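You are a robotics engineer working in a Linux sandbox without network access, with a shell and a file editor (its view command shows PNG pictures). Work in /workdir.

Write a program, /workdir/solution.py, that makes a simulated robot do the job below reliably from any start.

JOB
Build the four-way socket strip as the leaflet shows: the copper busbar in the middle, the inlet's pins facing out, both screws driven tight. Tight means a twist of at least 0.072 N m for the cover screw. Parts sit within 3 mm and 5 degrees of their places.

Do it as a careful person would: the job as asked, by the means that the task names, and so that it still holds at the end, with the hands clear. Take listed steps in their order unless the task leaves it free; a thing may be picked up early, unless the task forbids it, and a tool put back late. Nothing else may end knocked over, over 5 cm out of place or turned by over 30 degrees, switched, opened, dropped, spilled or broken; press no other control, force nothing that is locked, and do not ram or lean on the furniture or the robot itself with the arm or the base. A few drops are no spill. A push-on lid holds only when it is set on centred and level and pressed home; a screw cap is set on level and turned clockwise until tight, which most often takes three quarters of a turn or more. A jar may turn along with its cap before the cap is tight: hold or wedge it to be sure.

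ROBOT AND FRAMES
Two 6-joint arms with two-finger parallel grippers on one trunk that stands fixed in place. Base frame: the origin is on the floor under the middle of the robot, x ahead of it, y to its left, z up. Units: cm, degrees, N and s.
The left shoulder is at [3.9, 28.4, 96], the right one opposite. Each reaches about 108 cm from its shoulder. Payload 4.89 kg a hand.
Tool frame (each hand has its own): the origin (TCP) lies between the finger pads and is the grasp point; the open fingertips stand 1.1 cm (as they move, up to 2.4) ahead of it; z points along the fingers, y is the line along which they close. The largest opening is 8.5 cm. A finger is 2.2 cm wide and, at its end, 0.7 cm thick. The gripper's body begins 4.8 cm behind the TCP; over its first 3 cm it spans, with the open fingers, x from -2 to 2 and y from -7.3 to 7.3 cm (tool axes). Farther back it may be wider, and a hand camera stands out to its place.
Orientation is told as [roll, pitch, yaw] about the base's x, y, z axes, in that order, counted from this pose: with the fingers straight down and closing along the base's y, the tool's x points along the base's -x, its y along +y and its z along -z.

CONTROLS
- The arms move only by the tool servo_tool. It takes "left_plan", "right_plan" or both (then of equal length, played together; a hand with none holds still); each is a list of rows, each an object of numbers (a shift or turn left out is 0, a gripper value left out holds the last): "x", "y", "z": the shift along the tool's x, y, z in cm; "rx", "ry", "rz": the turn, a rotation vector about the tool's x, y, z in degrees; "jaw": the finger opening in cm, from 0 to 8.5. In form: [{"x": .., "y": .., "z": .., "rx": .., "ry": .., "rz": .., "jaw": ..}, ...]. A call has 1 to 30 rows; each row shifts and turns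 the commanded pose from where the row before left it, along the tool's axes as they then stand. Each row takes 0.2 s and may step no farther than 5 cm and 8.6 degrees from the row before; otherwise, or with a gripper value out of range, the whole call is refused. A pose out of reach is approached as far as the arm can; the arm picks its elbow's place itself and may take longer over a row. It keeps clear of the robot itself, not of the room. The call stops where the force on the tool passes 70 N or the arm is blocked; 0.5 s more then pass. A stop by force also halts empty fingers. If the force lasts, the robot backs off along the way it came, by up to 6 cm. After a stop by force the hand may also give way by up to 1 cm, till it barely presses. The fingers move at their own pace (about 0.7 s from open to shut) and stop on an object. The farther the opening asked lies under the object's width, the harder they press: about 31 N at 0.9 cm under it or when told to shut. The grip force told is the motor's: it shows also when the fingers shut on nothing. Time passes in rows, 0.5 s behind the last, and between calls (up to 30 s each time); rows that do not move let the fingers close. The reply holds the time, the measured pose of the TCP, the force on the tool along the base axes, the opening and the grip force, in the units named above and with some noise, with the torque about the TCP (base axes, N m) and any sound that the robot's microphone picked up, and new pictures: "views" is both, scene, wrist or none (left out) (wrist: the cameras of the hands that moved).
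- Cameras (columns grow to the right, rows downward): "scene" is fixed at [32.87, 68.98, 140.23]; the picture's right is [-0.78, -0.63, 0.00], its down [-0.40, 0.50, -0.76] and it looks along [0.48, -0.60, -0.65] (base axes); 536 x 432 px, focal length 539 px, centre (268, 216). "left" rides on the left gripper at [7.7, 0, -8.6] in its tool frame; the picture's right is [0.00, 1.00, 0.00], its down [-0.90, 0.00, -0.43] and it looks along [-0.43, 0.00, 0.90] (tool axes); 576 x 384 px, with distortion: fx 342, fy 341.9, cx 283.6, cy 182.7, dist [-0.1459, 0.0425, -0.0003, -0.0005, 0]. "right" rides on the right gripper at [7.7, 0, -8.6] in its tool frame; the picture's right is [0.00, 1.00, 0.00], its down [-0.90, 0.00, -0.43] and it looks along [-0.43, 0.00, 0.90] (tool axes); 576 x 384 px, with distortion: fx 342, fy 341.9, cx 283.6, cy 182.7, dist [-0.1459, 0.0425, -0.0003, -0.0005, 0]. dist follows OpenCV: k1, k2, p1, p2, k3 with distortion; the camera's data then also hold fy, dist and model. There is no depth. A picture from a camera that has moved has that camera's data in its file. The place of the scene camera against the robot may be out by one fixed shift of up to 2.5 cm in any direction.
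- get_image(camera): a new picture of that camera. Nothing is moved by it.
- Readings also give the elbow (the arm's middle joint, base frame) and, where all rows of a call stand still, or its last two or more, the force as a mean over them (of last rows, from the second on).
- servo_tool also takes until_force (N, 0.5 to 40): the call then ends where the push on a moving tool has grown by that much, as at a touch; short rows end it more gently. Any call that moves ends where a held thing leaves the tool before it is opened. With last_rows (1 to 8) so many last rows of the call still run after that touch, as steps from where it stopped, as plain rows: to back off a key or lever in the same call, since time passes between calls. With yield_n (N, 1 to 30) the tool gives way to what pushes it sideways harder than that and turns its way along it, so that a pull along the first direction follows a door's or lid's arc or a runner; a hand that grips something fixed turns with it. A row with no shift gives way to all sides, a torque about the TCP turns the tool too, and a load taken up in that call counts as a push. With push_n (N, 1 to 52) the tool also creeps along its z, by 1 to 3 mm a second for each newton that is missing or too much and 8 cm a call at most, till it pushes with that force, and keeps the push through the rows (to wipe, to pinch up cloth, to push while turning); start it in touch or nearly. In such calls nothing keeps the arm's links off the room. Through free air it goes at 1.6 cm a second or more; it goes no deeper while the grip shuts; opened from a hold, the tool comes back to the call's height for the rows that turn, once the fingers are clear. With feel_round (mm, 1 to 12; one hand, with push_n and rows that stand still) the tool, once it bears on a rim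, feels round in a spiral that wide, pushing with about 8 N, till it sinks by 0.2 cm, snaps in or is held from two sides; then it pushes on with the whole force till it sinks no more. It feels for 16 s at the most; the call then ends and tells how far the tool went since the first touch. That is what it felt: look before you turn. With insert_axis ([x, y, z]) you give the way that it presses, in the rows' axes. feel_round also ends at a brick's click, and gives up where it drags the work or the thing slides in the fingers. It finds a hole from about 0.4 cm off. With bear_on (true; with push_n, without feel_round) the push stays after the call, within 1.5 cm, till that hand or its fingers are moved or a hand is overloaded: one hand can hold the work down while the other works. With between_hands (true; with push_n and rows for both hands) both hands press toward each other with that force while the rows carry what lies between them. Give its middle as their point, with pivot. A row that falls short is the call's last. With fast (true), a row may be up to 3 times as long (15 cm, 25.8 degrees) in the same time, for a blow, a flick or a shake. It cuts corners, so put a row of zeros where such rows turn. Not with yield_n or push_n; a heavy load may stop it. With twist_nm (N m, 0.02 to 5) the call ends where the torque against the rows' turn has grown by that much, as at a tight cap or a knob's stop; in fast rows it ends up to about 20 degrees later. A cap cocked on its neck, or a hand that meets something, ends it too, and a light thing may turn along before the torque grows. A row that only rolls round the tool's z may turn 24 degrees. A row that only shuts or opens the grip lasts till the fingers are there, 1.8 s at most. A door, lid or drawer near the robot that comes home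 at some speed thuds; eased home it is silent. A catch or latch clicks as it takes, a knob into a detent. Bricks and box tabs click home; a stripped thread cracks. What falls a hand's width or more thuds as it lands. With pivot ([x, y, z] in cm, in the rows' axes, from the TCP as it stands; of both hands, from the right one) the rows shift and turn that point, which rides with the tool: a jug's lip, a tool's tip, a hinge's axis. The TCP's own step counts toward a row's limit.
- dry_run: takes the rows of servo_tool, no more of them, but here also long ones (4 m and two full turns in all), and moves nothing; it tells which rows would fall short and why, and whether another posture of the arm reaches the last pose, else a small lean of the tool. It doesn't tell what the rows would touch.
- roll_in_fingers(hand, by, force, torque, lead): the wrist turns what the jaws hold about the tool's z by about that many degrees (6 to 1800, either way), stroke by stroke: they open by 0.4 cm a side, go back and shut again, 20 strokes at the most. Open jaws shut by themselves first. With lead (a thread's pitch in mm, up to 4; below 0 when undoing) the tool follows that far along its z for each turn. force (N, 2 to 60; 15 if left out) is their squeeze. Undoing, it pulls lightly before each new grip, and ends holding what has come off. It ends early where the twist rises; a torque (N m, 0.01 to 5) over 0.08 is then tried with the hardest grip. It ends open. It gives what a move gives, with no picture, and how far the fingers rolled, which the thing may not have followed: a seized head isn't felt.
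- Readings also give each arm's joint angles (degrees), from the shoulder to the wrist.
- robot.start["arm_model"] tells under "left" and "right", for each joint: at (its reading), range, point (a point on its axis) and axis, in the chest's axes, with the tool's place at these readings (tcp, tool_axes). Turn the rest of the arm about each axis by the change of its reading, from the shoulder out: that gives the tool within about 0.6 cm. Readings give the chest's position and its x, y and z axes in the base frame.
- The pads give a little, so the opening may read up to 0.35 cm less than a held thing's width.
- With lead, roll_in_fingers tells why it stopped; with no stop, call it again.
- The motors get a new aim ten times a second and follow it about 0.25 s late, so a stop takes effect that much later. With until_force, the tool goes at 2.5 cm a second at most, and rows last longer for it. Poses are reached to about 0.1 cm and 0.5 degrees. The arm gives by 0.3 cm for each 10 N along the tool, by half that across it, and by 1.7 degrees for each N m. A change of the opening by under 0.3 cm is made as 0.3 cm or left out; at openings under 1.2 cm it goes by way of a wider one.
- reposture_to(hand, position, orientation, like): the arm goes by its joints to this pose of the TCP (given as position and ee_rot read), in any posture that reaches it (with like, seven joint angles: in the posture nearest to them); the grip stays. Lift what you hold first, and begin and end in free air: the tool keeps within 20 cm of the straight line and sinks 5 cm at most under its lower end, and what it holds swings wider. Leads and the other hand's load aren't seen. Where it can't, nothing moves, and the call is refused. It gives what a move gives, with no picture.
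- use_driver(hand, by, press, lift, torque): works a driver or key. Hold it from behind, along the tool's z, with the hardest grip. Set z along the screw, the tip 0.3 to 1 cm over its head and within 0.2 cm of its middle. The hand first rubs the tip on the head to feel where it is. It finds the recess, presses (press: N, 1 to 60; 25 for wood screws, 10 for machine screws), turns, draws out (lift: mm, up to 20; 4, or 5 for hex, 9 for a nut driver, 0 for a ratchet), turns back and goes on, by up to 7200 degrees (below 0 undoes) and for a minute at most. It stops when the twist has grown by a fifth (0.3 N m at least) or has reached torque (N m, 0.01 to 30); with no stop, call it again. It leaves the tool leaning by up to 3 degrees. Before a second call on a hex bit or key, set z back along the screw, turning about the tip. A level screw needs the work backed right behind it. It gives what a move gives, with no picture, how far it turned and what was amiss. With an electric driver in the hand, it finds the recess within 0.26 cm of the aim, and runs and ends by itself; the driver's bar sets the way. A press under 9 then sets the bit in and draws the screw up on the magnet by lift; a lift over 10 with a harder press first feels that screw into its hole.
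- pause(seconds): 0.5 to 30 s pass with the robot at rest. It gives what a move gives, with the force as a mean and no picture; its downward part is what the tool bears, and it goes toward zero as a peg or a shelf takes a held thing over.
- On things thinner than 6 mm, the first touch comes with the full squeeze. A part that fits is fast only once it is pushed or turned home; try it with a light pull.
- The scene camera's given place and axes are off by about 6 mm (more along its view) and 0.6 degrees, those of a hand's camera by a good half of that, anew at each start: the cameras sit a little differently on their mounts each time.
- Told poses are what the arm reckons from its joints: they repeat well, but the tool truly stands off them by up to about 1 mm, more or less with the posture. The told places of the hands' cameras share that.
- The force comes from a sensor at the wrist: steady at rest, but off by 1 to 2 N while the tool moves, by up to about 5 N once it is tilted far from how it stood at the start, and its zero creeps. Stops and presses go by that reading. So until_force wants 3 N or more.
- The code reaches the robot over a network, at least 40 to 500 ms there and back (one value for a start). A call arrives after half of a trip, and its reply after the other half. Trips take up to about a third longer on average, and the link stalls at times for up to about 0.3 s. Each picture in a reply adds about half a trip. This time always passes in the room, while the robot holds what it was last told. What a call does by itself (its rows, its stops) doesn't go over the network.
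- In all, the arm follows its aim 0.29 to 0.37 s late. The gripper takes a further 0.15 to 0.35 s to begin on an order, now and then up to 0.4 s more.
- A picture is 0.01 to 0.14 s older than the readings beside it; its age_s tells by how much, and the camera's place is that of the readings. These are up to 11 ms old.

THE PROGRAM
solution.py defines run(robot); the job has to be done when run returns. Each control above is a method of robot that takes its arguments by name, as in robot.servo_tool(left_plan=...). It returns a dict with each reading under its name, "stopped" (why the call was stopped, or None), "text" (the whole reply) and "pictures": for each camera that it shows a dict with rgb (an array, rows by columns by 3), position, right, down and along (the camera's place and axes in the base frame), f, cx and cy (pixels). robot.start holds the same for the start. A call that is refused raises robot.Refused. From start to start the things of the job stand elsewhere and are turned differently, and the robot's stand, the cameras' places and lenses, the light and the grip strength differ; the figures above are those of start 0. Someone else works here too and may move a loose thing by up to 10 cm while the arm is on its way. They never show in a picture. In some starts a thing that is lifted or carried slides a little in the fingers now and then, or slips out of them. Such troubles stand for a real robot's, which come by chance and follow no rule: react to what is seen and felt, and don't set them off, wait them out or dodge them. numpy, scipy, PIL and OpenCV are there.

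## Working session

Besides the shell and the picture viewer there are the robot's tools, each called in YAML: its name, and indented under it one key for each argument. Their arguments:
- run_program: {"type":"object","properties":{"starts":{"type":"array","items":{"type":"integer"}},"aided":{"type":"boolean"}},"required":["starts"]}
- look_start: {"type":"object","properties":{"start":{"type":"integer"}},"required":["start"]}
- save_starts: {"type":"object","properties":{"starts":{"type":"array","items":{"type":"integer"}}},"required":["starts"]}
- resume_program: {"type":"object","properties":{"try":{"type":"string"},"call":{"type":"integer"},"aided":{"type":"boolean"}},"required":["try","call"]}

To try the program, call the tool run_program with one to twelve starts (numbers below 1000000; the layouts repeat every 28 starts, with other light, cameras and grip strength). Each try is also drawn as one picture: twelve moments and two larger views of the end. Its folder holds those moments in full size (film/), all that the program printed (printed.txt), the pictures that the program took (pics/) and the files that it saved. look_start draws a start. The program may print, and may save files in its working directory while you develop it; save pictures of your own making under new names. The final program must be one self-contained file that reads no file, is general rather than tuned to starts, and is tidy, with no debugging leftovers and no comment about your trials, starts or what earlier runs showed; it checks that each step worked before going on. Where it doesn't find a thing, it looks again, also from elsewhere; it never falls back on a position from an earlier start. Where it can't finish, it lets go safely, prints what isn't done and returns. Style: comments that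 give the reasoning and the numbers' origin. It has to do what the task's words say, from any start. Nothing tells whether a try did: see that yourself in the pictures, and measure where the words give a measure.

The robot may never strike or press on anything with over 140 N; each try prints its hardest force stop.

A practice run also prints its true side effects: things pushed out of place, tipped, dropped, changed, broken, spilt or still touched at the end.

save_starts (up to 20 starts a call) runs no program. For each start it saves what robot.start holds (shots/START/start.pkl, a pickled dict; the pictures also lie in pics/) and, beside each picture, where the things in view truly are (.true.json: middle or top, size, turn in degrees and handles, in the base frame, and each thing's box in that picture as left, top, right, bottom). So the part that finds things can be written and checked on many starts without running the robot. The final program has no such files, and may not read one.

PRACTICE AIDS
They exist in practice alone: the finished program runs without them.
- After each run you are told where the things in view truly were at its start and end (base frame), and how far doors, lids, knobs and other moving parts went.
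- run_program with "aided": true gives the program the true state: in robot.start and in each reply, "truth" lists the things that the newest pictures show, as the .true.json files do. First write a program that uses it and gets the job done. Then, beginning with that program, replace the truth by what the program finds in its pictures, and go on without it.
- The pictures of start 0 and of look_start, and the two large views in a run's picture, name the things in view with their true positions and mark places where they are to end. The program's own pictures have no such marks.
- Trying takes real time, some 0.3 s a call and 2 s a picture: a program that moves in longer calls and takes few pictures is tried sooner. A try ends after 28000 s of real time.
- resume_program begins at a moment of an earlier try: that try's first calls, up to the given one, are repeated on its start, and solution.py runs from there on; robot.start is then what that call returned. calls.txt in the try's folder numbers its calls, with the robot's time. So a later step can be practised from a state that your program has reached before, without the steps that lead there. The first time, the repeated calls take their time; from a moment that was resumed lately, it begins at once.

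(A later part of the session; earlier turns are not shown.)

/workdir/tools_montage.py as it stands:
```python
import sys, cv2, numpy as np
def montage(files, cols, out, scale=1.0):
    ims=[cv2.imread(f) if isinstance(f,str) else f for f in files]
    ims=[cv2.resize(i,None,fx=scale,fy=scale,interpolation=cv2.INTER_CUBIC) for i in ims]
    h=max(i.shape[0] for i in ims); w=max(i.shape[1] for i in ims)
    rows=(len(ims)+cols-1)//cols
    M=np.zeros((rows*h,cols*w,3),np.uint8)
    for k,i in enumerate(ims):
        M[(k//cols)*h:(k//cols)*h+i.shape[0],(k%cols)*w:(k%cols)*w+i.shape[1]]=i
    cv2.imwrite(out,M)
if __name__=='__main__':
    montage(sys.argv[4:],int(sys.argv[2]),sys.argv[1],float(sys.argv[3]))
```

```bash
cd /workdir && cat src/50_hands.py src/60_bench.py src/70_grasps.py
```

```text
# ---------------------------------------------------------------------------------------------
# The hands
# ---------------------------------------------------------------------------------------------


class Setback(Exception):
    """A step went wrong; looking again and trying anew may mend it."""


def tool_pose(point, yaw, tilt=0.0):
    """Fingers that close level, leaning about that line; a positive tilt lifts the camera."""
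    return flat(*point, yaw) @ pose(turn=(0, tilt, 0)) @ FINGERS_DOWN


def yaw_and_tilt(T):
    return math.degrees(math.atan2(-T[0, 1], T[1, 1])), math.degrees(math.atan2(T[2, 0], -T[2, 2]))


def hand_boxes(opening):
    """The whole hand in its tool frame: fingers, body, housing, the box on that, and the camera."""
    return finger_boxes(opening) + [(oblong(4, 14.8), -9.5, -4.7), (disc(8, corners=8), -20, -9.5),
                                    (oblong(2.6, 4, -4.3), -11.8, -8), (oblong(4, 4.6, 8), -11.3, -8)]


@functools.cache
def hand_points(opening):
    """Points all over the hand's skin, closer together toward the fingertips."""
    points = []
    for outline, back, front in hand_boxes(opening):
        spacing = 0.3 if front > 0 else 0.6 if front > -4 else 1.2
        (x0, y0), (x1, y1) = outline.min(0), outline.max(0)
        lines = [np.linspace(a, b, 2 + int((b - a) / spacing)) for a, b in ((x0, x1), (y0, y1), (back, front))]
        block = np.stack(np.meshgrid(*lines, indexing="ij"), -1)
        skin = np.ones(block.shape[:3], bool)
        skin[1:-1, 1:-1, 1:-1] = False
        points.append(block[skin])
    return np.vstack(points)


class Hand:
    """One arm with its gripper and camera. Link lengths and the wrist's range are the arm model's."""

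    STRETCH = 81.7  # upper arm and forearm in line
    ROLL_LIMIT = 170  # the last joint turns 175 degrees either way

    def __init__(self, robot, name):
        self.robot, self.name, self.side = robot, name, 1 if name == "left" else -1
        self.shoulder = np.array([6.0, 42.0 * self.side, 96.0])
        self.park = tool_pose((42, 48 * self.side, 106), 0)
        self.note(robot.start)
        self.told_mount = inverse(self.pose) @ told_camera(robot.start["pictures"][name])
        self.mount_error = np.eye(4)

    def note(self, reply):
        self.pose = pose(reply[f"{self.name}_position"])
        self.pose[:3, :3] = Rotation.from_euler("xyz", reply[f"{self.name}_ee_rot"], degrees=True).as_matrix()
        self.pose = self.pose @ FINGERS_DOWN
        self.opening = reply[f"{self.name}_grip_width"]
        self.force = np.array(reply[f"{self.name}_force"])
        return reply

    @property
    def is_out(self):
        return length(self.pose[:3, 3] - self.park[:3, 3]) > 5

    def posture(self, T):
        """For a tool pose: how much farther the arm could stretch, the last joint's angle, and the
        middles of the wrist's three joints."""
        last = T[:3, 3] - 24.2 * T[:3, 2]
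        out = (last - self.shoulder)[:2]
        bearing = math.atan2(out[1], out[0]) + self.side * math.asin(min(1, 13.4 / length(out)))
        normal = np.array([-math.sin(bearing), math.cos(bearing), 0])  # of the plane in which the arm bends
        axis = unit(np.cross(T[:3, 2], normal))
        middle = last - 10 * axis
        first = middle + 13.4 * self.side * normal
        roll = math.degrees(math.atan2(axis @ T[:3, 1], -axis @ T[:3, 0]))
        return self.STRETCH - length(first - self.shoulder), roll, np.array([last, middle, first])

    def reaches(self, T, spare=0.8):
        slack, roll, _ = self.posture(T)
        return spare < slack < 55 and abs(roll) < self.ROLL_LIMIT - 3 * spare

    def within_reach(self, T):
        """T, drawn level toward the shoulder as far as need be."""
        for _ in range(4):
            T = shifted(T, max(0, 0.6 - self.posture(T)[0]) * unit((self.shoulder - T[:3, 3]) * (1, 1, 0)))
        return T

    def play(self, poses, jaw=None, **options):
        """Goes through the poses. Only a touch that was asked for may stop it."""
        for first in range(0, len(poses), 30):
            chunk = poses[first:first + 30]
            steps = [inverse(a) @ b for a, b in zip([self.pose] + chunk, chunk)]
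            rows = [dict(zip(("x", "y", "z", "rx", "ry", "rz"), map(float, np.r_[step[:3, 3], rotvec(step)])))
                    for step in steps]
            if jaw is not None and first == 0:
                rows[0]["jaw"] = float(np.clip(jaw, 0, 8.5))
            reply = self.note(self.robot.servo_tool(**{f"{self.name}_plan": rows}, **options))
            if reply["stopped"]:
                if not options or "left the tool" in reply["stopped"]:
                    raise Setback(reply["stopped"])
                break
        return reply

    def go(self, *goals, step=2.0, **options):
        """Goes in straight lines; the last row stands still, so that the pose is read at rest."""
        poses = [self.pose]
        for goal in goals:
            start = poses[-1]
            turn, shift = rotvec(inverse(start) @ goal), goal[:3, 3] - start[:3, 3]
            count = max(1, math.ceil(length(shift) / step), math.ceil(length(turn) / 8))
            poses += [shifted(start @ pose(turn=turn * k / count), shift * k / count) for k in range(1, count + 1)]
        return self.play(poses[1:] + poses[-1:], **options)

    def touch(self, goal, force=5.0, step=0.08):
        """Goes toward the goal until something resists, and tells whether something did."""
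        return bool(self.go(goal, step=step, until_force=force)["stopped"])

    def settle(self, goal):
        """Brings the tool over the goal to within 0.3 mm.

        The joints stick on short moves, so every correction comes down afresh from 1 cm above,
        and since each arrival scatters, later corrections are averaged with the earlier ones.
        """
        for trial in range(1, 6):
            shift, turn = goal[:3, 3] - self.pose[:3, 3], rotvec(goal @ inverse(self.pose))
            if length(shift[:2]) < 0.03 and abs(shift[2]) < 0.2 and length(turn) < 0.35:
                return
            share = 1 / max(1, trial - 1)
            target = shifted(turned(self.pose, turn * share, self.pose[:3, 3]), shift * share)
            self.go(raised(target, 1), target, step=0.6)

    def set_jaw(self, opening):
        self.play([self.pose], jaw=opening)

    def look(self):
        return View(self.robot.get_image(camera=self.name)["pictures"][self.name], self)


# ---------------------------------------------------------------------------------------------
# The bench and what is known to be on it
# ---------------------------------------------------------------------------------------------

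BENCH_TOP = 74.0
ROOM = np.array([[40.0, 130.0], [-90.0, 90.0]])  # the part of the floor plan that is mapped
WORK_AREA = np.array([[50.0, 114.0], [-75.0, 65.0]])  # all that the arms reach of the bench
CELL = 0.1
STOCK = [(BASE, 1), (COVER, 1), (RACK, 1), (DRIVER_BLOCK, 1), (SCREW_BLOCK, 1), (COPPER, 1), (BRASS, 2), (INSERT, 4),
         (SHUTTER, 4), (ROCKER, 1), (INLET, 1), (CUTOUT, 1), (SURGE_BLOCK, 1), (LENS, 1), (SCREW, 2)]


class Thing:
    """A thing whose pose follows its holder, which is a hand, another thing or None."""

    def __init__(self, kind, T, holder=None):
        self.kind = kind
        self.put(T, holder)

    def put(self, T, holder=None):
        self.holder, self.local = holder, inverse(holder.pose) @ T if holder else T

    @property
    def pose(self):
        return self.holder.pose @ self.local if self.holder else self.local

    @property
    def middle(self):
        return apply(self.pose, self.kind.middle)

    def rides_on(self, holder):
        return self.holder is holder or isinstance(self.holder, Thing) and self.holder.rides_on(holder)


def cells_of(points):
    """Index of the map's cells under these points."""
    index = np.clip(np.round((points[..., :2] - ROOM[:, 0]) / CELL), 0, np.ptp(ROOM, axis=1) / CELL - 1)
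    return tuple(np.moveaxis(index.astype(int), -1, 0))


def round_kernel(radius, cell=CELL):
    size = 2 * round(radius / cell) + 1
    return cv2.getStructuringElement(cv2.MORPH_ELLIPSE, (size, size))


def clash(kind, T, other):
    """Would a thing of that kind at T take up the same room as the other one?"""
    def inside(a, at_a, b, at_b):
        core = 0.8 * a.points[::5] + 0.2 * a.middle
        return b.contains(apply(inverse(at_b) @ at_a, np.vstack([core, 0.5 * (core + a.middle)]))).mean() > 0.15
    return inside(kind, T, other.kind, other.pose) or inside(other.kind, other.pose, kind, T)


class Obstacles:
    """The height of everything on the bench, widened by margins."""

    def __init__(self, heights):
        self.heights, self.widened = heights, {}

    def clear_of(self, points, margin, gap):
        if margin not in self.widened:
            self.widened[margin] = cv2.dilate(self.heights, round_kernel(margin))
        return (points[:, 2] > self.widened[margin][cells_of(points)] + gap).all()

    def admit(self, hand, T, opening, margin, gap):
        """Is there room for the hand at T, and for the wrist's joints, which are 12 cm thick?"""
        wrist = hand.posture(T)[2]
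        under_wrist = (wrist[:, None] + np.c_[np.vstack([disc(12), disc(6)]), np.full(40, -6)]).reshape(-1, 3)
        return (self.clear_of(apply(T, hand_points(round(opening, 1))), margin, gap)
                and self.clear_of(under_wrist, 0.75, 1))


class Bench:
    def __init__(self):
        self.things = []
        self.on_mat = np.ones(np.round(np.ptp(ROOM, axis=1) / CELL).astype(int), bool)
        self.clutter = np.full(self.on_mat.shape, BENCH_TOP - 0.1, np.float32)  # fingertips may graze the mat

    def all(self, kind):
        return [thing for thing in self.things if thing.kind is kind]

    def carried_by(self, holder):
        """The things that move with a hand or a thing, the thing itself included."""
        return [thing for thing in self.things if thing is holder or thing.rides_on(holder)]

    def others(self, *but):
        return [(thing.kind, thing.pose) for thing in self.things if thing not in but]

    def floor(self, points):
        """The bench's height at these points, and NaN beside it."""
        return np.where(self.on_mat[cells_of(points)], BENCH_TOP, np.nan)

    def map_room(self, views):
        """Maps how far the mat goes, and what stands on it besides the known things (leaflet, bins)."""
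        cell = 0.5
        grid = grid_over(ROOM, cell)
        signs = paint_signs(views, np.dstack([grid, np.full(grid.shape[:2], BENCH_TOP)]), [PAINT_NUMBER["mat"]], ())
        mat = cv2.morphologyEx(np.uint8(np.fmax.reduce(signs) > 0.5), cv2.MORPH_OPEN, round_kernel(1, cell))
        outline = cv2.fillConvexPoly(np.zeros_like(mat), cv2.convexHull(cv2.findNonZero(mat)), 1)
        known = cv2.dilate(self.heights(bare=True), round_kernel(1.5))[cells_of(grid)] > BENCH_TOP
        unknown = np.uint8((mat == 0) & ~known & (np.cumsum(outline, axis=0) > 0))
        unknown = cv2.morphologyEx(unknown, cv2.MORPH_OPEN, round_kernel(3, cell))
        # Only a thing's foot shows where it stands. It is taken to rise from there as steeply as
        # the leaflet does, the tallest of them.
        rise = np.zeros(mat.shape, np.float32)
        for row in range(1, len(rise)):
            rise[row] = unknown[row] * np.minimum(rise[row - 1] + 3 * cell, 28)
        inner = cv2.erode(outline, round_kernel(1, cell), borderValue=0)
        size = self.on_mat.shape[::-1]
        self.on_mat = cv2.resize(inner, size, interpolation=cv2.INTER_NEAREST) > 0
        self.clutter = BENCH_TOP - 0.1 + cv2.resize(rise, size, interpolation=cv2.INTER_NEAREST)

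    def heights(self, but=(), bare=False):
        heights = np.zeros_like(self.clutter)
        prisms = [apply(T, corners) for kind, T in self.others(*but) for corners in kind.corners]
        for corners in sorted(prisms, key=lambda corners: corners[:, 2].max()):
            outline = np.round((corners[:, :2] - ROOM[:, 0])[:, ::-1] * 16 / CELL).astype(np.int32)
            cv2.fillConvexPoly(heights, cv2.convexHull(outline), float(corners[:, 2].max()), shift=4)
        return heights if bare else np.maximum(heights, self.clutter)

    def obstacles(self, *but):
        return Obstacles(self.heights(but))

    def room_around(self, *but):
        """For each cell, the distance to the nearest thing or to the mat's edge."""
        free = np.uint8(self.on_mat & (self.heights(but) <= BENCH_TOP))
        return cv2.distanceTransform(free, cv2.DIST_L2, 5) * CELL

    def free_places(self, thing, rest, yaws, cost):
        """For each yaw the most open place for a thing, allowing for `cost` of its outline's points.

        Gives (merit, pose), best first; room counts up to the 3.5 cm that the fingers can use.
        """
        grid, room = grid_over(WORK_AREA, 1.0), self.room_around(*self.carried_by(thing))
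        half = np.ptp(apply(rest, thing.kind.hull), axis=0)[:2] / 2
        footprint = np.array([*itertools.product(*(np.linspace(-h, h, 2 + int(h)) for h in half))])
        places = []
        for yaw in yaws:
            points = grid[:, :, None] + footprint @ flat(0, 0, 0, yaw)[:2, :2].T
            free = room[cells_of(points)].min(2)
            merit = np.where(free > 1.1, np.minimum(free, 3.5) - cost(points), -np.inf)
            merit -= 0.02 * length(grid - thing.middle[:2])
            best = np.unravel_index(np.argmax(merit), merit.shape)
            if np.isfinite(merit[best]):
                places.append((merit[best], flat(*grid[best], BENCH_TOP, yaw) @ rest))
        return sorted(places, key=lambda place: -place[0])

    def add_best(self, fits, count, least=0.27):
        """Adds the best of these (quality, kind, pose) for which there is room, `count` at most."""
        added = []
        for quality, kind, T in sorted(fits, key=lambda found: -found[0]):
            if quality > least and len(added) < count and not any(clash(kind, T, other) for other in self.things):
                added.append(Thing(kind, T))
                added[-1].quality = quality  # DEV
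                self.things += added[-1:]
        return added

    def take_stock(self, views):
        """Adds whatever the views show of the things still missing, and lists what is missing yet.

        Large things come first, so that they are no longer mistaken for small ones.
        """
        for kind, count in STOCK:
            missing = count - len(self.all(kind))
            if missing > 0:
                rests = kind.rests[1:] if kind is SCREW else kind.rests[:1]
                fits = search(kind, rests, views, WORK_AREA, self.floor, self.others(), count + 3)
                for thing in self.add_best(fits, missing):
                    self._look_into(thing, views)
        return [kind.name for kind, count in STOCK if len(self.all(kind)) < count]

    def _look_into(self, thing, views):
        """The rack may hold busbars, and the screwdriver stands in its block."""
        def tried(kind, T):
            T, quality = fit(kind, T, views, ON_BENCH, self.others(), doubt=0.6)
            return quality, kind, T

        if thing.kind is RACK:
            for y in RACK_GROOVES:
                groove = thing.pose @ pose((0, y, POCKET_FLOOR))
                quality, kind, T = max((tried(metal, groove) for metal in (COPPER, BRASS)), key=lambda found: found[0])
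                if quality > 0.45:
                    self.things.append(Thing(kind, T))
                    self.things[-1].quality = quality  # DEV
        if thing.kind is DRIVER_BLOCK:
            fits = [tried(DRIVER, thing.pose @ flat(0, 0, BLOCK_FLOOR, yaw)) for yaw in (0, 30)]
            self.things.append(Thing(DRIVER, max(fits, key=lambda found: found[0])[2], thing))
            self.things[-1].quality = max(f[0] for f in fits)  # DEV


# ---------------------------------------------------------------------------------------------
# Choosing a grasp
# ---------------------------------------------------------------------------------------------

UPRIGHT = (0, -10, 10, -20, 20)  # tilts at which the camera still judges a seat well
ANY_TILT = (0, -15, 15, -25, 25, -35, 35, -42, 42, -47, 47, 55)
RELEASE = 0.55  # by which the jaws open to let go; a change under 0.3 is not made truly
SKEWS = (-15, 15, -30, 30, -45, 45, -60, 60)
DEPTHS = (0.45, 0.52, 0.7, 0.85, 1.0, 1.3, 1.7, 2.2, 2.8, 3.5)  # of the fingertips under a handle's top
PAD = np.array([(x, 0, -back) for x in np.arange(-1.05, 1.1, 0.1) for back in np.arange(0.05, 3.7, 0.1)])


class Grasp(NamedTuple):
    hand: Hand
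    tool: np.ndarray  # in the thing's frame as it lies
    held: np.ndarray  # the thing in the tool's frame, once the jaws have squared it
    width: float
    opening: float  # on the way in
    goal: np.ndarray


def pad_places(half_length, foot, top, tilt, depths):
    """Ways to lay a pad on a face that reaches from `foot` to `top`.

    Each is (merit, place of the pad's tip along the face and in height). The merit grows with the
    area touched, up to the 4 square cm beyond which the grip is no firmer.
    """
    pad = apply(tool_pose((0, 0, 0), 0, tilt), PAD)[:, ::2]
    corner = -1.1 * abs(math.sin(math.radians(tilt)))
    deepest = top - foot
    for depth in sorted({min(depth, deepest) for depth in depths}):
        height = top - depth - corner
        on = pad[pad[:, 1] + height < top, 0]
        for share in (0, -0.35, 0.35, -0.7, 0.7) if len(on) else ():
            along = share * half_length - on.mean()
            area = 0.01 * np.sum(np.abs(on + along) < half_length)
            if area > min(0.3, 0.25 * half_length * deepest):
                yield 0.5 * math.log(min(area, 4)) - 0.6 * abs(share), along, height


def holds(thing, tilts, skews):
    """Ways to grip a thing as it lies, best first: (merit, tool pose, width, skew)."""
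    T, found = thing.pose, []
    underside = apply(T, thing.kind.hull)[:, 2].min()
    for rank, (frame, size) in enumerate(thing.kind.handles):
        frame = T @ frame
        if abs(frame[2, 1]) > 0.26:
            continue
        centre, yaw = frame[:3, 3], yaw_and_tilt(frame)[0]
        half_length, half_height = (np.abs(axis @ frame[:3, :3]) @ size / 2 for axis in (flat(0, 0, 0, yaw)[:3, 0], UP))
        top = centre[2] + half_height
        low = top - underside < 0.8  # a screw, which is taken with the fingertips on the mat
        foot = max(centre[2] - half_height, underside + (0.02 if low else 0.25))
        off_balance = length((centre - thing.middle)[:2]) + 0.1 * (rank > 0)
        for tilt in tilts:
            for merit, along, height in pad_places(half_length, foot, top, tilt, DEPTHS[-1:] if low else DEPTHS):
                tip = tool_pose((along, 0, height), 0, tilt) @ pose((0, 0, -tip_reach(size[1])))
                found += [(merit - 0.12 * off_balance - (tilt / 50) ** 2 - abs(skew) / 30,
                           flat(*centre[:2], 0, yaw + flip + skew) @ tip, size[1], skew)
                          for flip in (0, 180) for skew in skews]
    return sorted(found, key=lambda hold: -hold[0])


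def plan_grasp(bench, hands, thing, goals, tilts=ANY_TILT, skews=(0,), tightest=0.3, tilt_cost=0.0):
    """The best grasp with which a hand can take the thing and leave it at one of the goals.

    With a skew the jaws come at the thing askew and square it as they shut, which lets a leaning
    hand reach farther. `tightest` is the least room that the fingers need at the goal.
    """
    with_it, without_it = bench.obstacles(), bench.obstacles(*bench.carried_by(thing))
    best, best_merit = None, -np.inf

    def room(obstacles, hand, T, opening, least):
        """A bonus of up to 0.5 for the room around the hand; minus infinity if it has none."""
        return next((bonus for margin, gap, bonus in ((0.75, 0.12, 0.5), (0.3, 0.12, 0.35), (0.1, 0.12, 0.25), (0, 0, 0))
                     if margin >= least and obstacles.admit(hand, T, opening, margin, gap)), -np.inf)

    for merit, tool, width, skew in holds(thing, tilts, skews):
        if merit + 1.1 < best_merit:
            break
        able = [hand for hand in hands if hand.reaches(tool)]
        if not able or not without_it.admit(able[0], tool, width, 0.1, 0.12):
            continue
        held = inverse(tool) @ turned(thing.pose, skew * UP, tool[:3, 3])
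        for hand in able:
            openings = [width + slack for slack in ((2.5, 4, 6) if skew else (2, 1.4, 0.9)) if width + slack < 8.6]
            bonus, opening = max((room(with_it, hand, tool, opening, 0.3), opening) for opening in openings)
            for goal in goals if bonus > 0 else ():
                there = goal @ inverse(held)
                if abs(there[2, 1]) < 0.3 and abs(yaw_and_tilt(there)[1]) < 62 and hand.reaches(there):
                    total = (merit + bonus + room(without_it, hand, there, width + RELEASE, tightest)
                             - tilt_cost * abs(yaw_and_tilt(there)[1]) + 0.1 * hand.is_out
                             - 0.0005 * abs(hand.posture(tool)[1] - hand.posture(there)[1]))
                    if total > best_merit:
                        best, best_merit = Grasp(hand, inverse(thing.pose) @ tool, held, width, opening, goal), total
    return best
```

```bash
cd /workdir && cat src/80_worker.py src/90_job.py
```

```text
# ---------------------------------------------------------------------------------------------
# Looking, taking and setting down
# ---------------------------------------------------------------------------------------------


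class Worker:
    """What the two hands can do on the bench. One works at a time, while the other is parked."""

    def __init__(self, robot):
        self.robot, self.bench = robot, Bench()
        self.hands = [Hand(robot, "left"), Hand(robot, "right")]

    def travel(self, hand, goal, jaw=None):
        """Takes the hand from a pose above the things to another, as low as there is room."""
        for other in self.hands:
            if other is not hand and other.is_out and goal is not hand.park:
                self.travel(other, other.park)
        load = self.bench.carried_by(hand)
        obstacles, start = self.bench.obstacles(*load), hand.pose
        carried = np.vstack([np.empty((0, 3))] + [apply(inverse(start) @ t.pose, t.kind.points[::3]) for t in load])
        (yaw, tilt), (end_yaw, end_tilt) = yaw_and_tilt(start), yaw_and_tilt(goal)
        short = wrap(end_yaw - yaw)
        for height, turn in itertools.product(BENCH_TOP + np.arange(8, 44, 4), (short, short - math.copysign(360, short))):
            stations = np.array([[*start[:3, 3], yaw, tilt], [*start[:2, 3], max(start[2, 3], height), yaw, tilt],
                                 [*goal[:2, 3], max(goal[2, 3], height), yaw + turn, end_tilt],
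                                 [*goal[:3, 3], yaw + turn, end_tilt]])
            legs = []
            for a, b in zip(stations, stations[1:]):
                count = math.ceil(max(length((b - a)[:3]) / 3.2, length((b - a)[3:]) / 6.5))
                legs.append([hand.within_reach(tool_pose(s[:3], *s[3:])) for s in np.linspace(a, b, count + 1)[1:]])
            rolls = [hand.posture(T)[1] for T in [start] + sum(legs, [])]
            if (np.abs(np.diff(rolls, append=rolls[-1])) < 90).all() and max(map(abs, rolls)) < hand.ROLL_LIMIT + 3 and all(
                    obstacles.admit(hand, T, opening, 1.5, 1.0) and obstacles.clear_of(apply(T, carried), 1.5, 1.0)
                    for T in legs[1] for opening in {hand.opening, jaw or hand.opening}):
                hand.go(*sum(legs, [])[:-1], goal, step=4.5, jaw=jaw)
                return
        raise Setback("there is no free way for the hand")

    def viewpoints(self, hand, point, distance):
        """Poses from which the hand's camera looks at a point."""
        obstacles = self.bench.obstacles()
        for yaw, tilt in itertools.product(range(-180, 180, 30), (0, -20, 20, 40)):
            T = tool_pose((0, 0, 0), yaw, tilt)
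            T = shifted(T, point - apply(T @ hand.told_mount, distance * UP))
            if hand.reaches(T, 2) and obstacles.admit(hand, T, 8.5, 1.5, 2.5):
                yield T

    def look_round(self, point, count, distance, hands=None):
        """Views of a point from sides as different as can be reached."""
        hands = hands or [hand for hand in self.hands if not self.bench.carried_by(hand)]
        for distance in distance + np.arange(0, 30, 5):
            poses, hand = max((([*self.viewpoints(hand, point, distance)], hand) for hand in hands),
                              key=lambda found: len(found[0]) + 5 * found[1].is_out)
            if len(poses) >= 2 * count:
                break
        chosen = []
        for _ in range(min(count, len(poses))):
            chosen.append(max(poses, key=lambda T: min([length(rotvec(inverse(T) @ other)) for other in chosen] + [100])
                              - 0.1 * length(rotvec(inverse(T) @ hand.pose))))
        chosen.sort(key=lambda T: hand.posture(T)[1] * (1 if hand.posture(hand.pose)[1] < 0 else -1))
        views = []
        for T in chosen:
            self.travel(hand, T, jaw=8.5)
            views.append(hand.look())
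        return views

    def overview(self):
        """Views of the whole bench from 30 cm above it, four from each hand."""
        views = []
        for hand in self.hands:
            outer, inner = (36, 10) if hand.side > 0 else (-44, -16)
            for x, y, tilt in ((61, outer, 0), (61, inner, 0), (81, inner, -6), (81, outer, -6)):
                self.travel(hand, tool_pose((x, y, BENCH_TOP + 30), 0, tilt), None if self.bench.carried_by(hand) else 8.5)
                views.append(hand.look())
        return views

    def confirm(self, thing, views):
        """Corrects a thing's pose by these views, and tells whether it still is about where it was."""
        kind, before, others = thing.kind, thing.pose, self.bench.others(thing)
        starts = [before] + [turned(before, 180 * before[:3, 2], thing.middle)] * (kind is INLET)
        fits = [fit(kind, start, views, ON_BENCH, others, doubt) for doubt in (0, 0.7) for start in starts]
        T, quality = max(fits, key=lambda found: found[1] - 0.1 * length((found[0] - before)[:3, 3]))
        self.note("confirm", kind.name, quality, inverse(before) @ T, *[f[1] for f in fits])  # DEV
        if quality < 0.35:
            self.find_again(thing, views)
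            return False
        thing.put(T, thing.holder)
        return length((T - before)[:3, 3]) < 0.8 and length(rotvec(inverse(before) @ T)) < 12

    def find_again(self, thing, views=()):
        """Seeks a thing that is not where it was: nearby at first, then all over the bench."""
        kind, middle = thing.kind, np.r_[thing.middle[:2], BENCH_TOP]
        stock = [other for other in self.bench.things if other not in self.bench.carried_by(thing)]
        others = [(other.kind, other.pose) for other in stock]
        near = middle[:2, None] + np.array([-1, 1]) * (14 + kind.radius)
        views = list(views)
        for look, area in ((lambda: self.look_round(middle, 2, 30), near), (self.overview, WORK_AREA)):
            views += look()
            fits = search(kind, kind.rests, views, area, self.bench.floor, others, 3)
            fits = [(quality, T) for quality, _, T in fits if not any(clash(kind, T, other) for other in stock)]
            quality, T = max(fits, key=lambda found: found[0], default=(0, None))
            self.note("find again", kind.name, quality, T)  # DEV
            if quality > 0.4:
                thing.put(T)
                return
        raise Setback(f"the {kind.name} is nowhere to be seen")

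    def take(self, thing, grasp):
        """Picks a thing up, unless a last look shows it elsewhere. Tells whether it did."""
        hand = grasp.hand
        self.travel(hand, hand.within_reach(raised(thing.pose @ grasp.tool, 7)), jaw=grasp.opening)
        if not self.confirm(thing.holder if thing.kind is DRIVER and thing.holder else thing, [hand.look()]):
            return False
        target = thing.pose @ grasp.tool
        on_mat = apply(target, hand_points(round(grasp.width, 1)))[:, 2].min() < BENCH_TOP + 0.1
        hand.go(raised(target, 4.5))
        if hand.touch(raised(target, 1.0), 8, 0.5) or hand.touch(raised(target, -0.3 * on_mat), 5, 0.1 if on_mat else 0.2):
            self.note("touch on the way in", hand.pose[2, 3] - target[2, 3])  # DEV
            if hand.pose[2, 3] > target[2, 3] + 0.25:
                raise Setback(f"the fingers met something on the way to the {thing.kind.name}")
        hand.set_jaw(0)
        # The jaws centre and square the thing; its other offsets stay as they were on the bench.
        miss = target[:3, :3].T @ ((target - hand.pose)[:3, 3] * (1, 1, not on_mat))
        thing.put(hand.pose @ pose(miss * (1, 0, 1)) @ grasp.held, hand)
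        self.note("gripped", thing.kind.name, hand.opening, grasp.width, inverse(hand.pose) @ target)  # DEV
        lift = BLOCK_TOP + 1 if thing.kind is DRIVER else 4.5
        hand.go(raised(hand.pose, lift - 1.5), hand.within_reach(raised(hand.pose, lift)), step=0.8)
        if not max(0.08, grasp.width - 0.35) < hand.opening < grasp.width + 0.8:
            raise Setback(f"the {thing.kind.name} is not in the jaws as it should be")
        return True

    def fetch(self, thing, plan):
        """Gets a thing into a hand with a grasp made by `plan`, moving it first if none suits."""
        for _ in range(6):
            grasp = plan()
            self.note("plan", thing.kind.name, grasp)  # DEV
            if not grasp:
                self.bring_near(thing.holder if thing.kind is DRIVER and thing.holder else thing, plan)
            elif self.take(thing, grasp):
                return grasp
        raise Setback(f"the {thing.kind.name} could not be taken")

    def measure_held(self, thing, view):
        """Finds how a thing sits in the jaws. They fix it across the pads, but it may have slid."""
        others, start = self.bench.others(thing), view.tool @ thing.local
        T, quality = fit(thing.kind, start, [view], (0.1, 0.02, 0.01, 0.03, 0.05, 0.1), others, axes=view.tool)
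        slid, better = fit(thing.kind, start, [view], (0.5, 0.02, 0.5, 0.1, 10, 0.1), others, 0.6, view.tool)
        self.note("held", thing.kind.name, quality, inverse(view.tool) @ T @ inverse(thing.local), better, inverse(view.tool) @ slid @ inverse(thing.local))  # DEV
        if better > quality + 0.15:
            T, quality = slid, better
        if quality > 0.25:
            thing.local = inverse(view.tool) @ T

    def let_go(self, thing, T, holder=None):
        hand = thing.holder
        hand.set_jaw(hand.opening + RELEASE)
        thing.put(T, holder)
        hand.go(raised(hand.pose, 4), hand.within_reach(raised(hand.pose, 7)), step=1.0)

    def set_down(self, thing, goal):
        hand = thing.holder
        self.travel(hand, hand.within_reach(raised(goal @ inverse(thing.local), 4.5)))
        self.measure_held(thing, hand.look())
        target = goal @ inverse(thing.local)
        hand.go(raised(target, 1.2))
        hand.touch(raised(target, -0.6), 4, 0.1)
        self.note("set down", hand.pose[2, 3] - target[2, 3])  # DEV
        self.let_go(thing, goal)

    def move(self, thing, goals):
        """Carries a thing to one of these poses on the bench; tells whether any grasp allows that."""
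        for skews in ((0,), SKEWS):
            grasp = plan_grasp(self.bench, self.hands, thing, goals, ANY_TILT, skews)
            if grasp:
                self.note("move", thing.kind.name, grasp)  # DEV
                if self.take(thing, grasp):
                    self.set_down(thing, grasp.goal)
                return True
        return False

    def bring_near(self, thing, plan):
        """Moves a thing that is too far, hemmed in or tipped over to where `plan` finds a grasp."""
        def beyond_reach(points):
            return 0.5 * sum(np.maximum(length(points.mean(2) - hand.shoulder[:2]) - 84, 0) for hand in self.hands)

        def suits(goal):
            before = thing.pose
            thing.put(goal)
            grasp = plan()
            thing.put(before)
            return grasp is not None

        places = [[T for _, T in self.bench.free_places(thing, rest, range(0, 360, 30), beyond_reach)]
                  for rest in thing.kind.rests]
        if not (self.move(thing, [*filter(suits, places[thing.kind is SCREW])])
                or self.move(thing, sum(places[1:], []))):
            raise Setback(f"no hand can take the {thing.kind.name} where it lies")


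# ---------------------------------------------------------------------------------------------
# The job
# ---------------------------------------------------------------------------------------------

# Seats in the base, in the leaflet's order. Within a step, the parts that need the fingers
# beside them go in before their neighbours.
BUSBAR_SEATS = [(BRASS, 4.8, -1.4), (BRASS, 4.8, 1.4), (COPPER, 4.8, 0)]
COVER_SEAT = 0.7
INSERT_SEATS = [(INSERT, x, 0) for x in SOCKETS]
SMALL_SEATS = [(SURGE_BLOCK, -12.2, 1.3), (CUTOUT, -12.2, -1.3), (LENS, -6.2, -1.7), (INLET, -15, 0), (ROCKER, -9.2, 0)]


class Assembly(Worker):
    def survey(self):
        """Finds everything, and the error of each hand's camera from views of the base."""
        views = self.overview()
        self.bench.map_room(views)
        self.bench.take_stock(views)
        self.bench.map_room(views)
        base = self.bench.all(BASE)[0]
        for hand in self.hands[::-1]:
            point = min((apply(base.pose, (x, 0, 1)) for x in (-8, 0, 8)), key=lambda p: length(p - hand.shoulder))
            close = self.look_round(point, 6, 21, [hand])
            T, agreement = calibrate(hand, BASE, base.pose, close)
            self.note("calibrated", hand.name, agreement, hand.mount_error, T)  # DEV
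            base.put(T)
            views += close
        self.bench.things = []
        missing = self.bench.take_stock(views)
        self.bench.map_room(views)
        self.note("missing", missing)  # DEV
        self.base, self.block_home = self.bench.all(BASE)[0], self.bench.all(DRIVER_BLOCK)[0].pose

    def aim_at(self, part, holder):
        """Measures the held part and what takes it in one picture, so that the arm's errors cancel."""
        view = part.holder.look()
        self.measure_held(part, view)
        return self.confirm(holder if holder.kind is DRIVER_BLOCK else self.base, [view])

    def push_in(self, part, holder, seat, depth):
        """Lowers the held part into a seat whose rim is `depth` above it, and lets go."""
        hand = part.holder

        def goal(height=0.0):
            return raised(holder.pose @ seat @ inverse(part.local), height)

        for _ in range(3):
            if part.kind is COVER:  # it would hide the base
                self.travel(hand, hand.within_reach(shifted(goal(4.5), 6.5 * holder.pose[:3, 1] * np.sign(-holder.pose[0, 1]))))
            else:
                self.travel(hand, hand.within_reach(goal(depth + 4)))
            if not self.aim_at(part, holder):
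                continue
            if not hand.reaches(goal(), 0.2):
                break
            hand.go(hand.within_reach(goal(depth + 4)), goal(depth + 1.6))
            hand.go(goal(depth + 0.6), step=0.6)
            if part.kind is not COVER and not self.aim_at(part, holder):
                continue
            hand.settle(goal(depth + 0.6))
            self.note("settled", inverse(goal(depth + 0.6)) @ hand.pose)  # DEV
            hand.touch(raised(hand.pose, -depth - 1))
            self.note("touch gap", hand.pose[2, 3] - goal()[2, 3], inverse(goal()) @ hand.pose, hand.force)  # DEV
            if hand.pose[2, 3] - goal()[2, 3] > 0.6 * min(depth, 0.4):
                hand.play([hand.pose] * 3, push_n=10, feel_round=3, insert_axis=[*map(float, -hand.pose[2, :3])])
                hand.touch(raised(hand.pose, -depth))
                self.note("felt", hand.pose[2, 3] - goal()[2, 3], inverse(goal()) @ hand.pose, hand.force)  # DEV
            if hand.pose[2, 3] - goal()[2, 3] < 0.6 * min(depth, 0.4):
                self.let_go(part, holder.pose @ seat, holder)
                T, quality = fit(part.kind, part.pose, [hand.look()], ANY_HEIGHT, self.bench.others(part))
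                self.note("seated", quality, inverse(part.pose) @ T)  # DEV
                return
            hand.go(raised(hand.pose, 2), step=0.6)
        raise Setback(f"the {part.kind.name} does not go into its seat")

    def fit_part(self, kind, holder, seat, depth=0.6, tilts=UPRIGHT):
        """Fits the nearest loose part of that kind to a seat in the holder."""
        def plan():
            return plan_grasp(self.bench, self.hands, part, kind.alike(holder.pose @ seat), tilts, tightest=0, tilt_cost=0.02)

        part = min((thing for thing in self.bench.all(kind) if thing.holder is None),
                   key=lambda thing: length(thing.middle - apply(holder.pose, seat[:3, 3])))
        grasp = self.fetch(part, plan)
        self.push_in(part, holder, inverse(holder.pose) @ grasp.goal, depth)
        return part

    @property
    def driving_hand(self):
        return min(self.hands, key=lambda hand: length(hand.shoulder - self.bench.all(DRIVER)[0].middle))

    def place_base(self):
        """Shifts the base, if need be, so that the screwdriver's hand reaches both screws upright."""
        def beyond_reach(points):
            return np.maximum(length(points - self.driving_hand.shoulder[:2]).max(-1) - 87, 0)

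        for _ in range(4):
            if beyond_reach(apply(self.base.pose, [(x, 0, 0) for x in SCREW_HOLES])[:, :2]) < 1:
                return
            places = self.bench.free_places(self.base, np.eye(4), yaw_of(self.base.pose) + np.arange(-30, 31, 15), beyond_reach)
            if not self.move(self.base, [T for merit, T in places if merit > places[0][0] - 0.3]):
                break
        raise Setback("there is no place for the base within the screwdriver's reach")

    def drive_screws(self):
        driver, hand = self.bench.all(DRIVER)[0], self.driving_hand
        self.fetch(driver, lambda: plan_grasp(self.bench, [hand], driver, DRIVER.alike(raised(driver.pose, 5)), (0,)))
        for screw in self.bench.all(SCREW):
            def goal(height):
                poses = [flat(*apply(screw.pose, (0, 0, 2.27 + height)), yaw) @ inverse(driver.local) for yaw in range(0, 360, 15)]
                return min(poses, key=lambda T: abs(hand.posture(T)[1]))

            self.travel(hand, goal(3))
            view = hand.look()
            self.measure_held(driver, view)
            self.confirm(self.base, [view])
            T, quality = fit(SCREW, screw.pose, [view], (0.03, 0.03, 1, 0.01, 0.01, 0.01), self.bench.others(screw), 0.6)
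            self.note("screw", quality, inverse(self.base.pose) @ T)  # DEV
            screw.put(T, screw.holder)
            hand.go(goal(0.7), step=0.5)
            hand.settle(goal(0.7))
            hand.look()  # DEV
            for _ in range(3):
                reply = hand.note(self.robot.use_driver(hand=hand.name, by=3600, press=10, lift=4, torque=0.1))
                self.note("drove", inverse(goal(0)) @ hand.pose, reply["stopped"], {k: v for k, v in reply.items() if not k.startswith(("left", "right", "chest", "text", "pic"))})  # DEV
                if reply["stopped"]:
                    break
            hand.go(raised(hand.pose, 3), step=0.6)
            hand.look()  # DEV

    def put_driver_back(self):
        driver, block = self.bench.all(DRIVER)[0], self.bench.all(DRIVER_BLOCK)[0]
        hand = driver.holder
        seats = [flat(0, 0, BLOCK_FLOOR, yaw) for yaw in range(0, 360, 30)]
        seat = min(seats, key=lambda seat: abs(hand.posture(block.pose @ seat @ inverse(driver.local))[1]))
        self.push_in(driver, block, seat, BLOCK_TOP - BLOCK_FLOOR)
        if length((block.pose - self.block_home)[:2, 3]) > 2.5:
            goals = [shifted(self.block_home @ flat(0, 0, 0, yaw), -short * X) for yaw in (0, -10, 10) for short in (0, 1.5)]
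            self.move(block, goals)

    def steps(self):
        def part(kind, x, y):
            return lambda: self.fit_part(kind, self.base, pose((x, y, POCKET_FLOOR)))

        def shutter(number):
            return lambda: self.fit_part(SHUTTER, self.bench.all(INSERT)[number], pose((0, 0, RECESS_FLOOR)), 0.3)

        def screw(x):
            return lambda: self.fit_part(SCREW, self.base, pose((x, 0, COVER_SEAT + 2.95 - 0.6)), 0.6, (60, 55))

        return ([self.survey] + [part(*seat) for seat in BUSBAR_SEATS + INSERT_SEATS] + [shutter(n) for n in range(4)]
                + [part(*seat) for seat in SMALL_SEATS]
                + [self.place_base, lambda: self.fit_part(COVER, self.base, pose((0, 0, COVER_SEAT)), 0.3)]
                + [screw(x) for x in SCREW_HOLES] + [self.drive_screws, self.put_driver_back])

    def work(self):
        for step in self.steps():
            step()
        for hand in self.hands:
            self.travel(hand, hand.park)


def run(robot):
    Assembly(robot).work()
```

```bash
cd /workdir && cat dev/build.sh dev/devtail.py dev/off.py dev/plan1.py
```

```text
#!/bin/bash
# dev/build.sh [run step]: builds solution.py with dev logging; with arguments, for resuming at that step
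cd /workdir; cat src/*.py dev/devtail.py > solution.py
if [ -n "$1" ]; then sed -i "s/^RESUME = None/RESUME = ('$1', $2)/" solution.py; grep "=== step $2\$" runs/$1/log.txt; fi
python3 -m py_compile solution.py; date


# DEV ONLY
import pickle, traceback, copy
_LOG = open('log.txt', 'w'); _S = {'t': 0, 'pic': 0, 'call': 0}
def _f(a):
    if isinstance(a, Grasp):
        T = a.goal @ inverse(a.held)
        return f'{a.hand.name} tool{np.round(a.tool[:3,3],2).tolist()} open {a.opening:.1f} goal{np.round(T[:3,3],1).tolist()} yt{np.round(yaw_and_tilt(T)).tolist()}'
    if isinstance(a, np.ndarray) and a.shape == (4, 4):
        return '[' + ' '.join(f'{x:.2f}' for x in a[:3, 3]) + ' | ' + ' '.join(f'{x:.1f}' for x in rotvec(a)) + ']'
    if isinstance(a, np.ndarray): return str(np.round(a, 2).tolist())
    if isinstance(a, (float, np.floating)): return f'{a:.2f}'
    return str(a)
def _note(self, *a):
    _LOG.write(f"{_S['t']:.0f}s c{_S['call']} p{_S['pic']} " + ' '.join(map(_f, a)) + '\n'); _LOG.flush()
Worker.note = _note
_hn = Hand.note
def _hnote(self, r):
    _S['t'] = r['time_s']
    for l in r.get('text', '').split('\n'):
        if l and not l.startswith(('time_s', 'left_', 'right_', 'chest', 'stops so far')) and 'changed by as much as was asked' not in l and 'joints allow' not in l and _S['call']: _note(None, '   >>', l[:220])
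    return _hn(self, r)
Hand.note = _hnote
_look = Hand.look
def _hlook(self):
    v = _look(self); _S['pic'] += 1
    pic = dict(v.picture); pic['rgb'] = cv2.imencode('.png', pic['rgb'])[1]
    pickle.dump(dict(pic=pic, hand=self.name, opening=self.opening, mount=self.told_mount, err=self.mount_error,
                     things=[(t.kind.name, t.pose, isinstance(t.holder, Hand)) for t in _S['w'].bench.things]), open(f"v{_S['pic']:03d}.pkl", 'wb'))
    return v
Hand.look = _hlook
class _R:
    def __init__(s, r): s.r = r; s.start = r.start; s.Refused = r.Refused
    def __getattr__(s, n):
        def f(**k):
            _S['call'] += 1
            return getattr(s.r, n)(**k)
        return f
_init = Worker.__init__
def _winit(self, robot): _S['w'] = self; _init(self, robot)
Worker.__init__ = _winit
def _save(w, n):
    T = w.bench.things; idx = lambda h: h.name if isinstance(h, Hand) else T.index(h) if h else None
    pickle.dump(dict(things=[(t.kind.name, t.local, idx(t.holder)) for t in T], on_mat=np.packbits(w.bench.on_mat), clutter=w.bench.clutter[::5, ::5].copy(),
        hands=[(h.told_mount, h.mount_error, h.pose, h.opening) for h in w.hands], home=w.block_home, S={k: v for k, v in _S.items() if k != 'w'}), open(f'state{n:02d}.pkl', 'wb'))
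def _load(w, f):
    d = pickle.load(open(f, 'rb')); K = {k.name: k for k in globals().values() if isinstance(k, Kind)}
    T = w.bench.things = [Thing(K[n], l) for n, l, _ in d['things']]
    for t, (_, _, h) in zip(T, d['things']): t.holder = None if h is None else T[h] if isinstance(h, int) else w.hands[h == 'right']
    w.bench.on_mat = np.unpackbits(d['on_mat']).reshape(w.bench.on_mat.shape) > 0; w.bench.clutter = np.kron(d['clutter'], np.ones((5, 5), np.float32))
    for h, x in zip(w.hands, d['hands']): h.told_mount, h.mount_error, h.pose, h.opening = x
    w.base, w.block_home = w.bench.all(BASE)[0], d['home']; _S.update(d['S'])
RESUME = None
_steps = Assembly.steps
def _dsteps(self):
    first = 0
    if RESUME:
        _load(self, f'/workdir/runs/{RESUME[0]}/state{RESUME[1]:02d}.pkl'); first = RESUME[1]
    for n, step in enumerate(_steps(self)):
        if n >= first:
            if n: _save(self, n); self.note('=== step', n)
            yield step
Assembly.steps = _dsteps
_hinit = Hand.__init__
def _hi(self, robot, name):
    if RESUME: robot.start = pickle.load(open('/workdir/shots/0/start.pkl', 'rb'))
    _hinit(self, robot, name)
Hand.__init__ = _hi
_run = run
def run(robot):
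    try: _run(_R(robot))
    except Exception:
        _note(None, traceback.format_exc()); print(traceback.format_exc()[-400:])
    print('end', _S['t'], _S['call'], _S['pic'])
import sys,glob,pickle,json,time; sys.path.insert(0,'/workdir')
from tools_montage import montage
for f in sorted(glob.glob('/workdir/src/*.py')): exec(compile(open(f).read(),f,'exec'))
np.set_printoptions(suppress=True,precision=2,linewidth=200)
_st=pickle.load(open('/workdir/shots/0/start.pkl','rb'))
class FH:
    def __init__(s,name,D=None,opening=8.5):
        p=_st['pictures'][name]; s.name=name; s.opening=opening
        s.told_mount=inverse(shifted(FINGERS_DOWN,_st[name+'_position']))@framed(p['right'],p['down'],p['along'],p['position']); s.mount_error=np.eye(4) if D is None else D
CALS=pickle.load(open('/workdir/tmp/cals.pkl','rb'))
def survey(s,cal=True):
    out=[]
    for h in ('left','right'):
        H=FH(h,CALS[s,h] if cal else None); out+=[View(pickle.load(open(f'/workdir/survey/{s}/{h}_{k}.pkl','rb'))['pic'],H) for k in range(4)]
    return out
def truth(s): return json.load(open(f'/workdir/shots/{s}/pics/000_scene.true.json'))['things']
def fmt(T): return np.round(np.r_[T[:3,3],rotvec(T)],2).tolist()
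def draw(v,items,scale=2,gamma=.7):
    im=cv2.resize(v.picture['rgb'][:,:,::-1],None,fx=scale,fy=scale,interpolation=cv2.INTER_CUBIC); im=np.clip(255*(im/255.)**gamma,0,255).astype(np.uint8)
    for shape,T in items:
        e=Edges(v,shape,T,[o for o in items if o[1] is not T])
        for u in v.pixels(apply(T,shape.points[e.index])): cv2.circle(im,tuple(int(round(a)) for a in ((u+.5)*scale-.5)*16),10,(0,255,255),-1,cv2.LINE_AA,4)
    return im
def crop(v,items,half=40,scale=3):
    u=v.pixels(apply(items[0][1],items[0][0].middle))*scale
    return cv2.getRectSubPix(draw(v,items,scale),(2*half*scale,2*half*scale),(float(u[0]),float(u[1])))
KN={k.name:k for k in list(globals().values()) if isinstance(k,Kind)}
def rv(run,n):
    d=pickle.load(open(glob.glob(f'/workdir/runs/{run}/v{n:03d}.pkl')[0],'rb')); pic=d['pic']; pic['rgb']=cv2.imdecode(pic['rgb'],1)
    H=FH(d['hand'],d['err'],d['opening']); H.told_mount=d['mount']; v=View(pic,H)
    v.things=[(KN[n],T) for n,T,h in d['things']]; v.held=[v.things[i] for i,t in enumerate(d['things']) if t[2]]
    return v
def zoom(v,p,items,half=60,scale=3,gamma=.6):
    u=(v.pixels(np.array(p,float))+.5)*scale-.5
    return cv2.getRectSubPix(draw(v,items,scale,gamma),(2*half*scale,2*half*scale),(float(u[0]),float(u[1])))
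exec(open('/workdir/dev/off.py').read())
KN={k.name:k for k in list(globals().values()) if isinstance(k,Kind)}
class Rb: start=_st
def world(s):
    w=Assembly(Rb); w.note=lambda *a:None
    w.bench.things=[Thing(KN[n],T) for n,T in pickle.load(open(f'/workdir/tmp/found{s}.pkl','rb'))]
    r=np.load(f'/workdir/tmp/room{s}.npz'); w.bench.on_mat,w.bench.clutter=r['on_mat'],r['clutter']; w.base=w.bench.all(BASE)[0]
    w.line=[]; blk=w.bench.all(DRIVER_BLOCK)[0]; w.block_home=blk.pose; dr=w.bench.all(DRIVER)[0]; dr.put(dr.pose,blk); w.travel=lambda *a:None
    for t in w.bench.things:
        if t.kind in (COPPER,BRASS): t.local[2,3]=74.4 if t.local[2,3]>74.2 else 74
    def drive():
        hand=w.driving_hand; w.fetch(dr, lambda: plan_grasp(w.bench, [hand], dr, DRIVER.alike(raised(dr.pose, 5)), (0,)))
    w.drive_screws=drive
    def take(thing,g):
        T=thing.pose@g.tool; w.g=g; w.desc=f'{g.hand.name[0]}{yaw_and_tilt(T)[1]:.0f}'
        sk=wrap(yaw_of(T@g.held)-yaw_of(thing.pose))
        if abs(sk)>3: w.desc+=f's{sk:.0f}'
        w.last=g.hand; g.hand.pose=T; thing.put(T@g.held,g.hand); return True
    def set_down(thing,goal): d=length(goal[:2,3]-thing.pose[:2,3]); thing.put(goal); w.line.append(f'({thing.kind.name[:2]}{thing.kind.name[-1]}:{w.desc}>{d:.0f})')
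    def push_in(part,holder,seat,depth):
        part.put(holder.pose@seat,holder); T=inverse(w.g.held); tip=apply(T,[0,0,tip_reach(w.g.width)])
        if part.kind in (COPPER,COVER,SCREW,DRIVER) or VERB: w.line.append(f'{part.kind.name[:3]}:{w.desc}'+(f'@{tip[2]:.1f}' if VERB else ''))
    w.take,w.set_down,w.push_in,w.survey=take,set_down,push_in,lambda:None
    return w
VERB=len(sys.argv)<4
if __name__=='__main__':
  for s in map(int,sys.argv[1:]):
    w=world(s); t=time.time()
    try: w.work()
    except Setback as e: w.line.append('!!'+str(e))
    print(s,f'{time.time()-t:.0f}s',' '.join(w.line))
```

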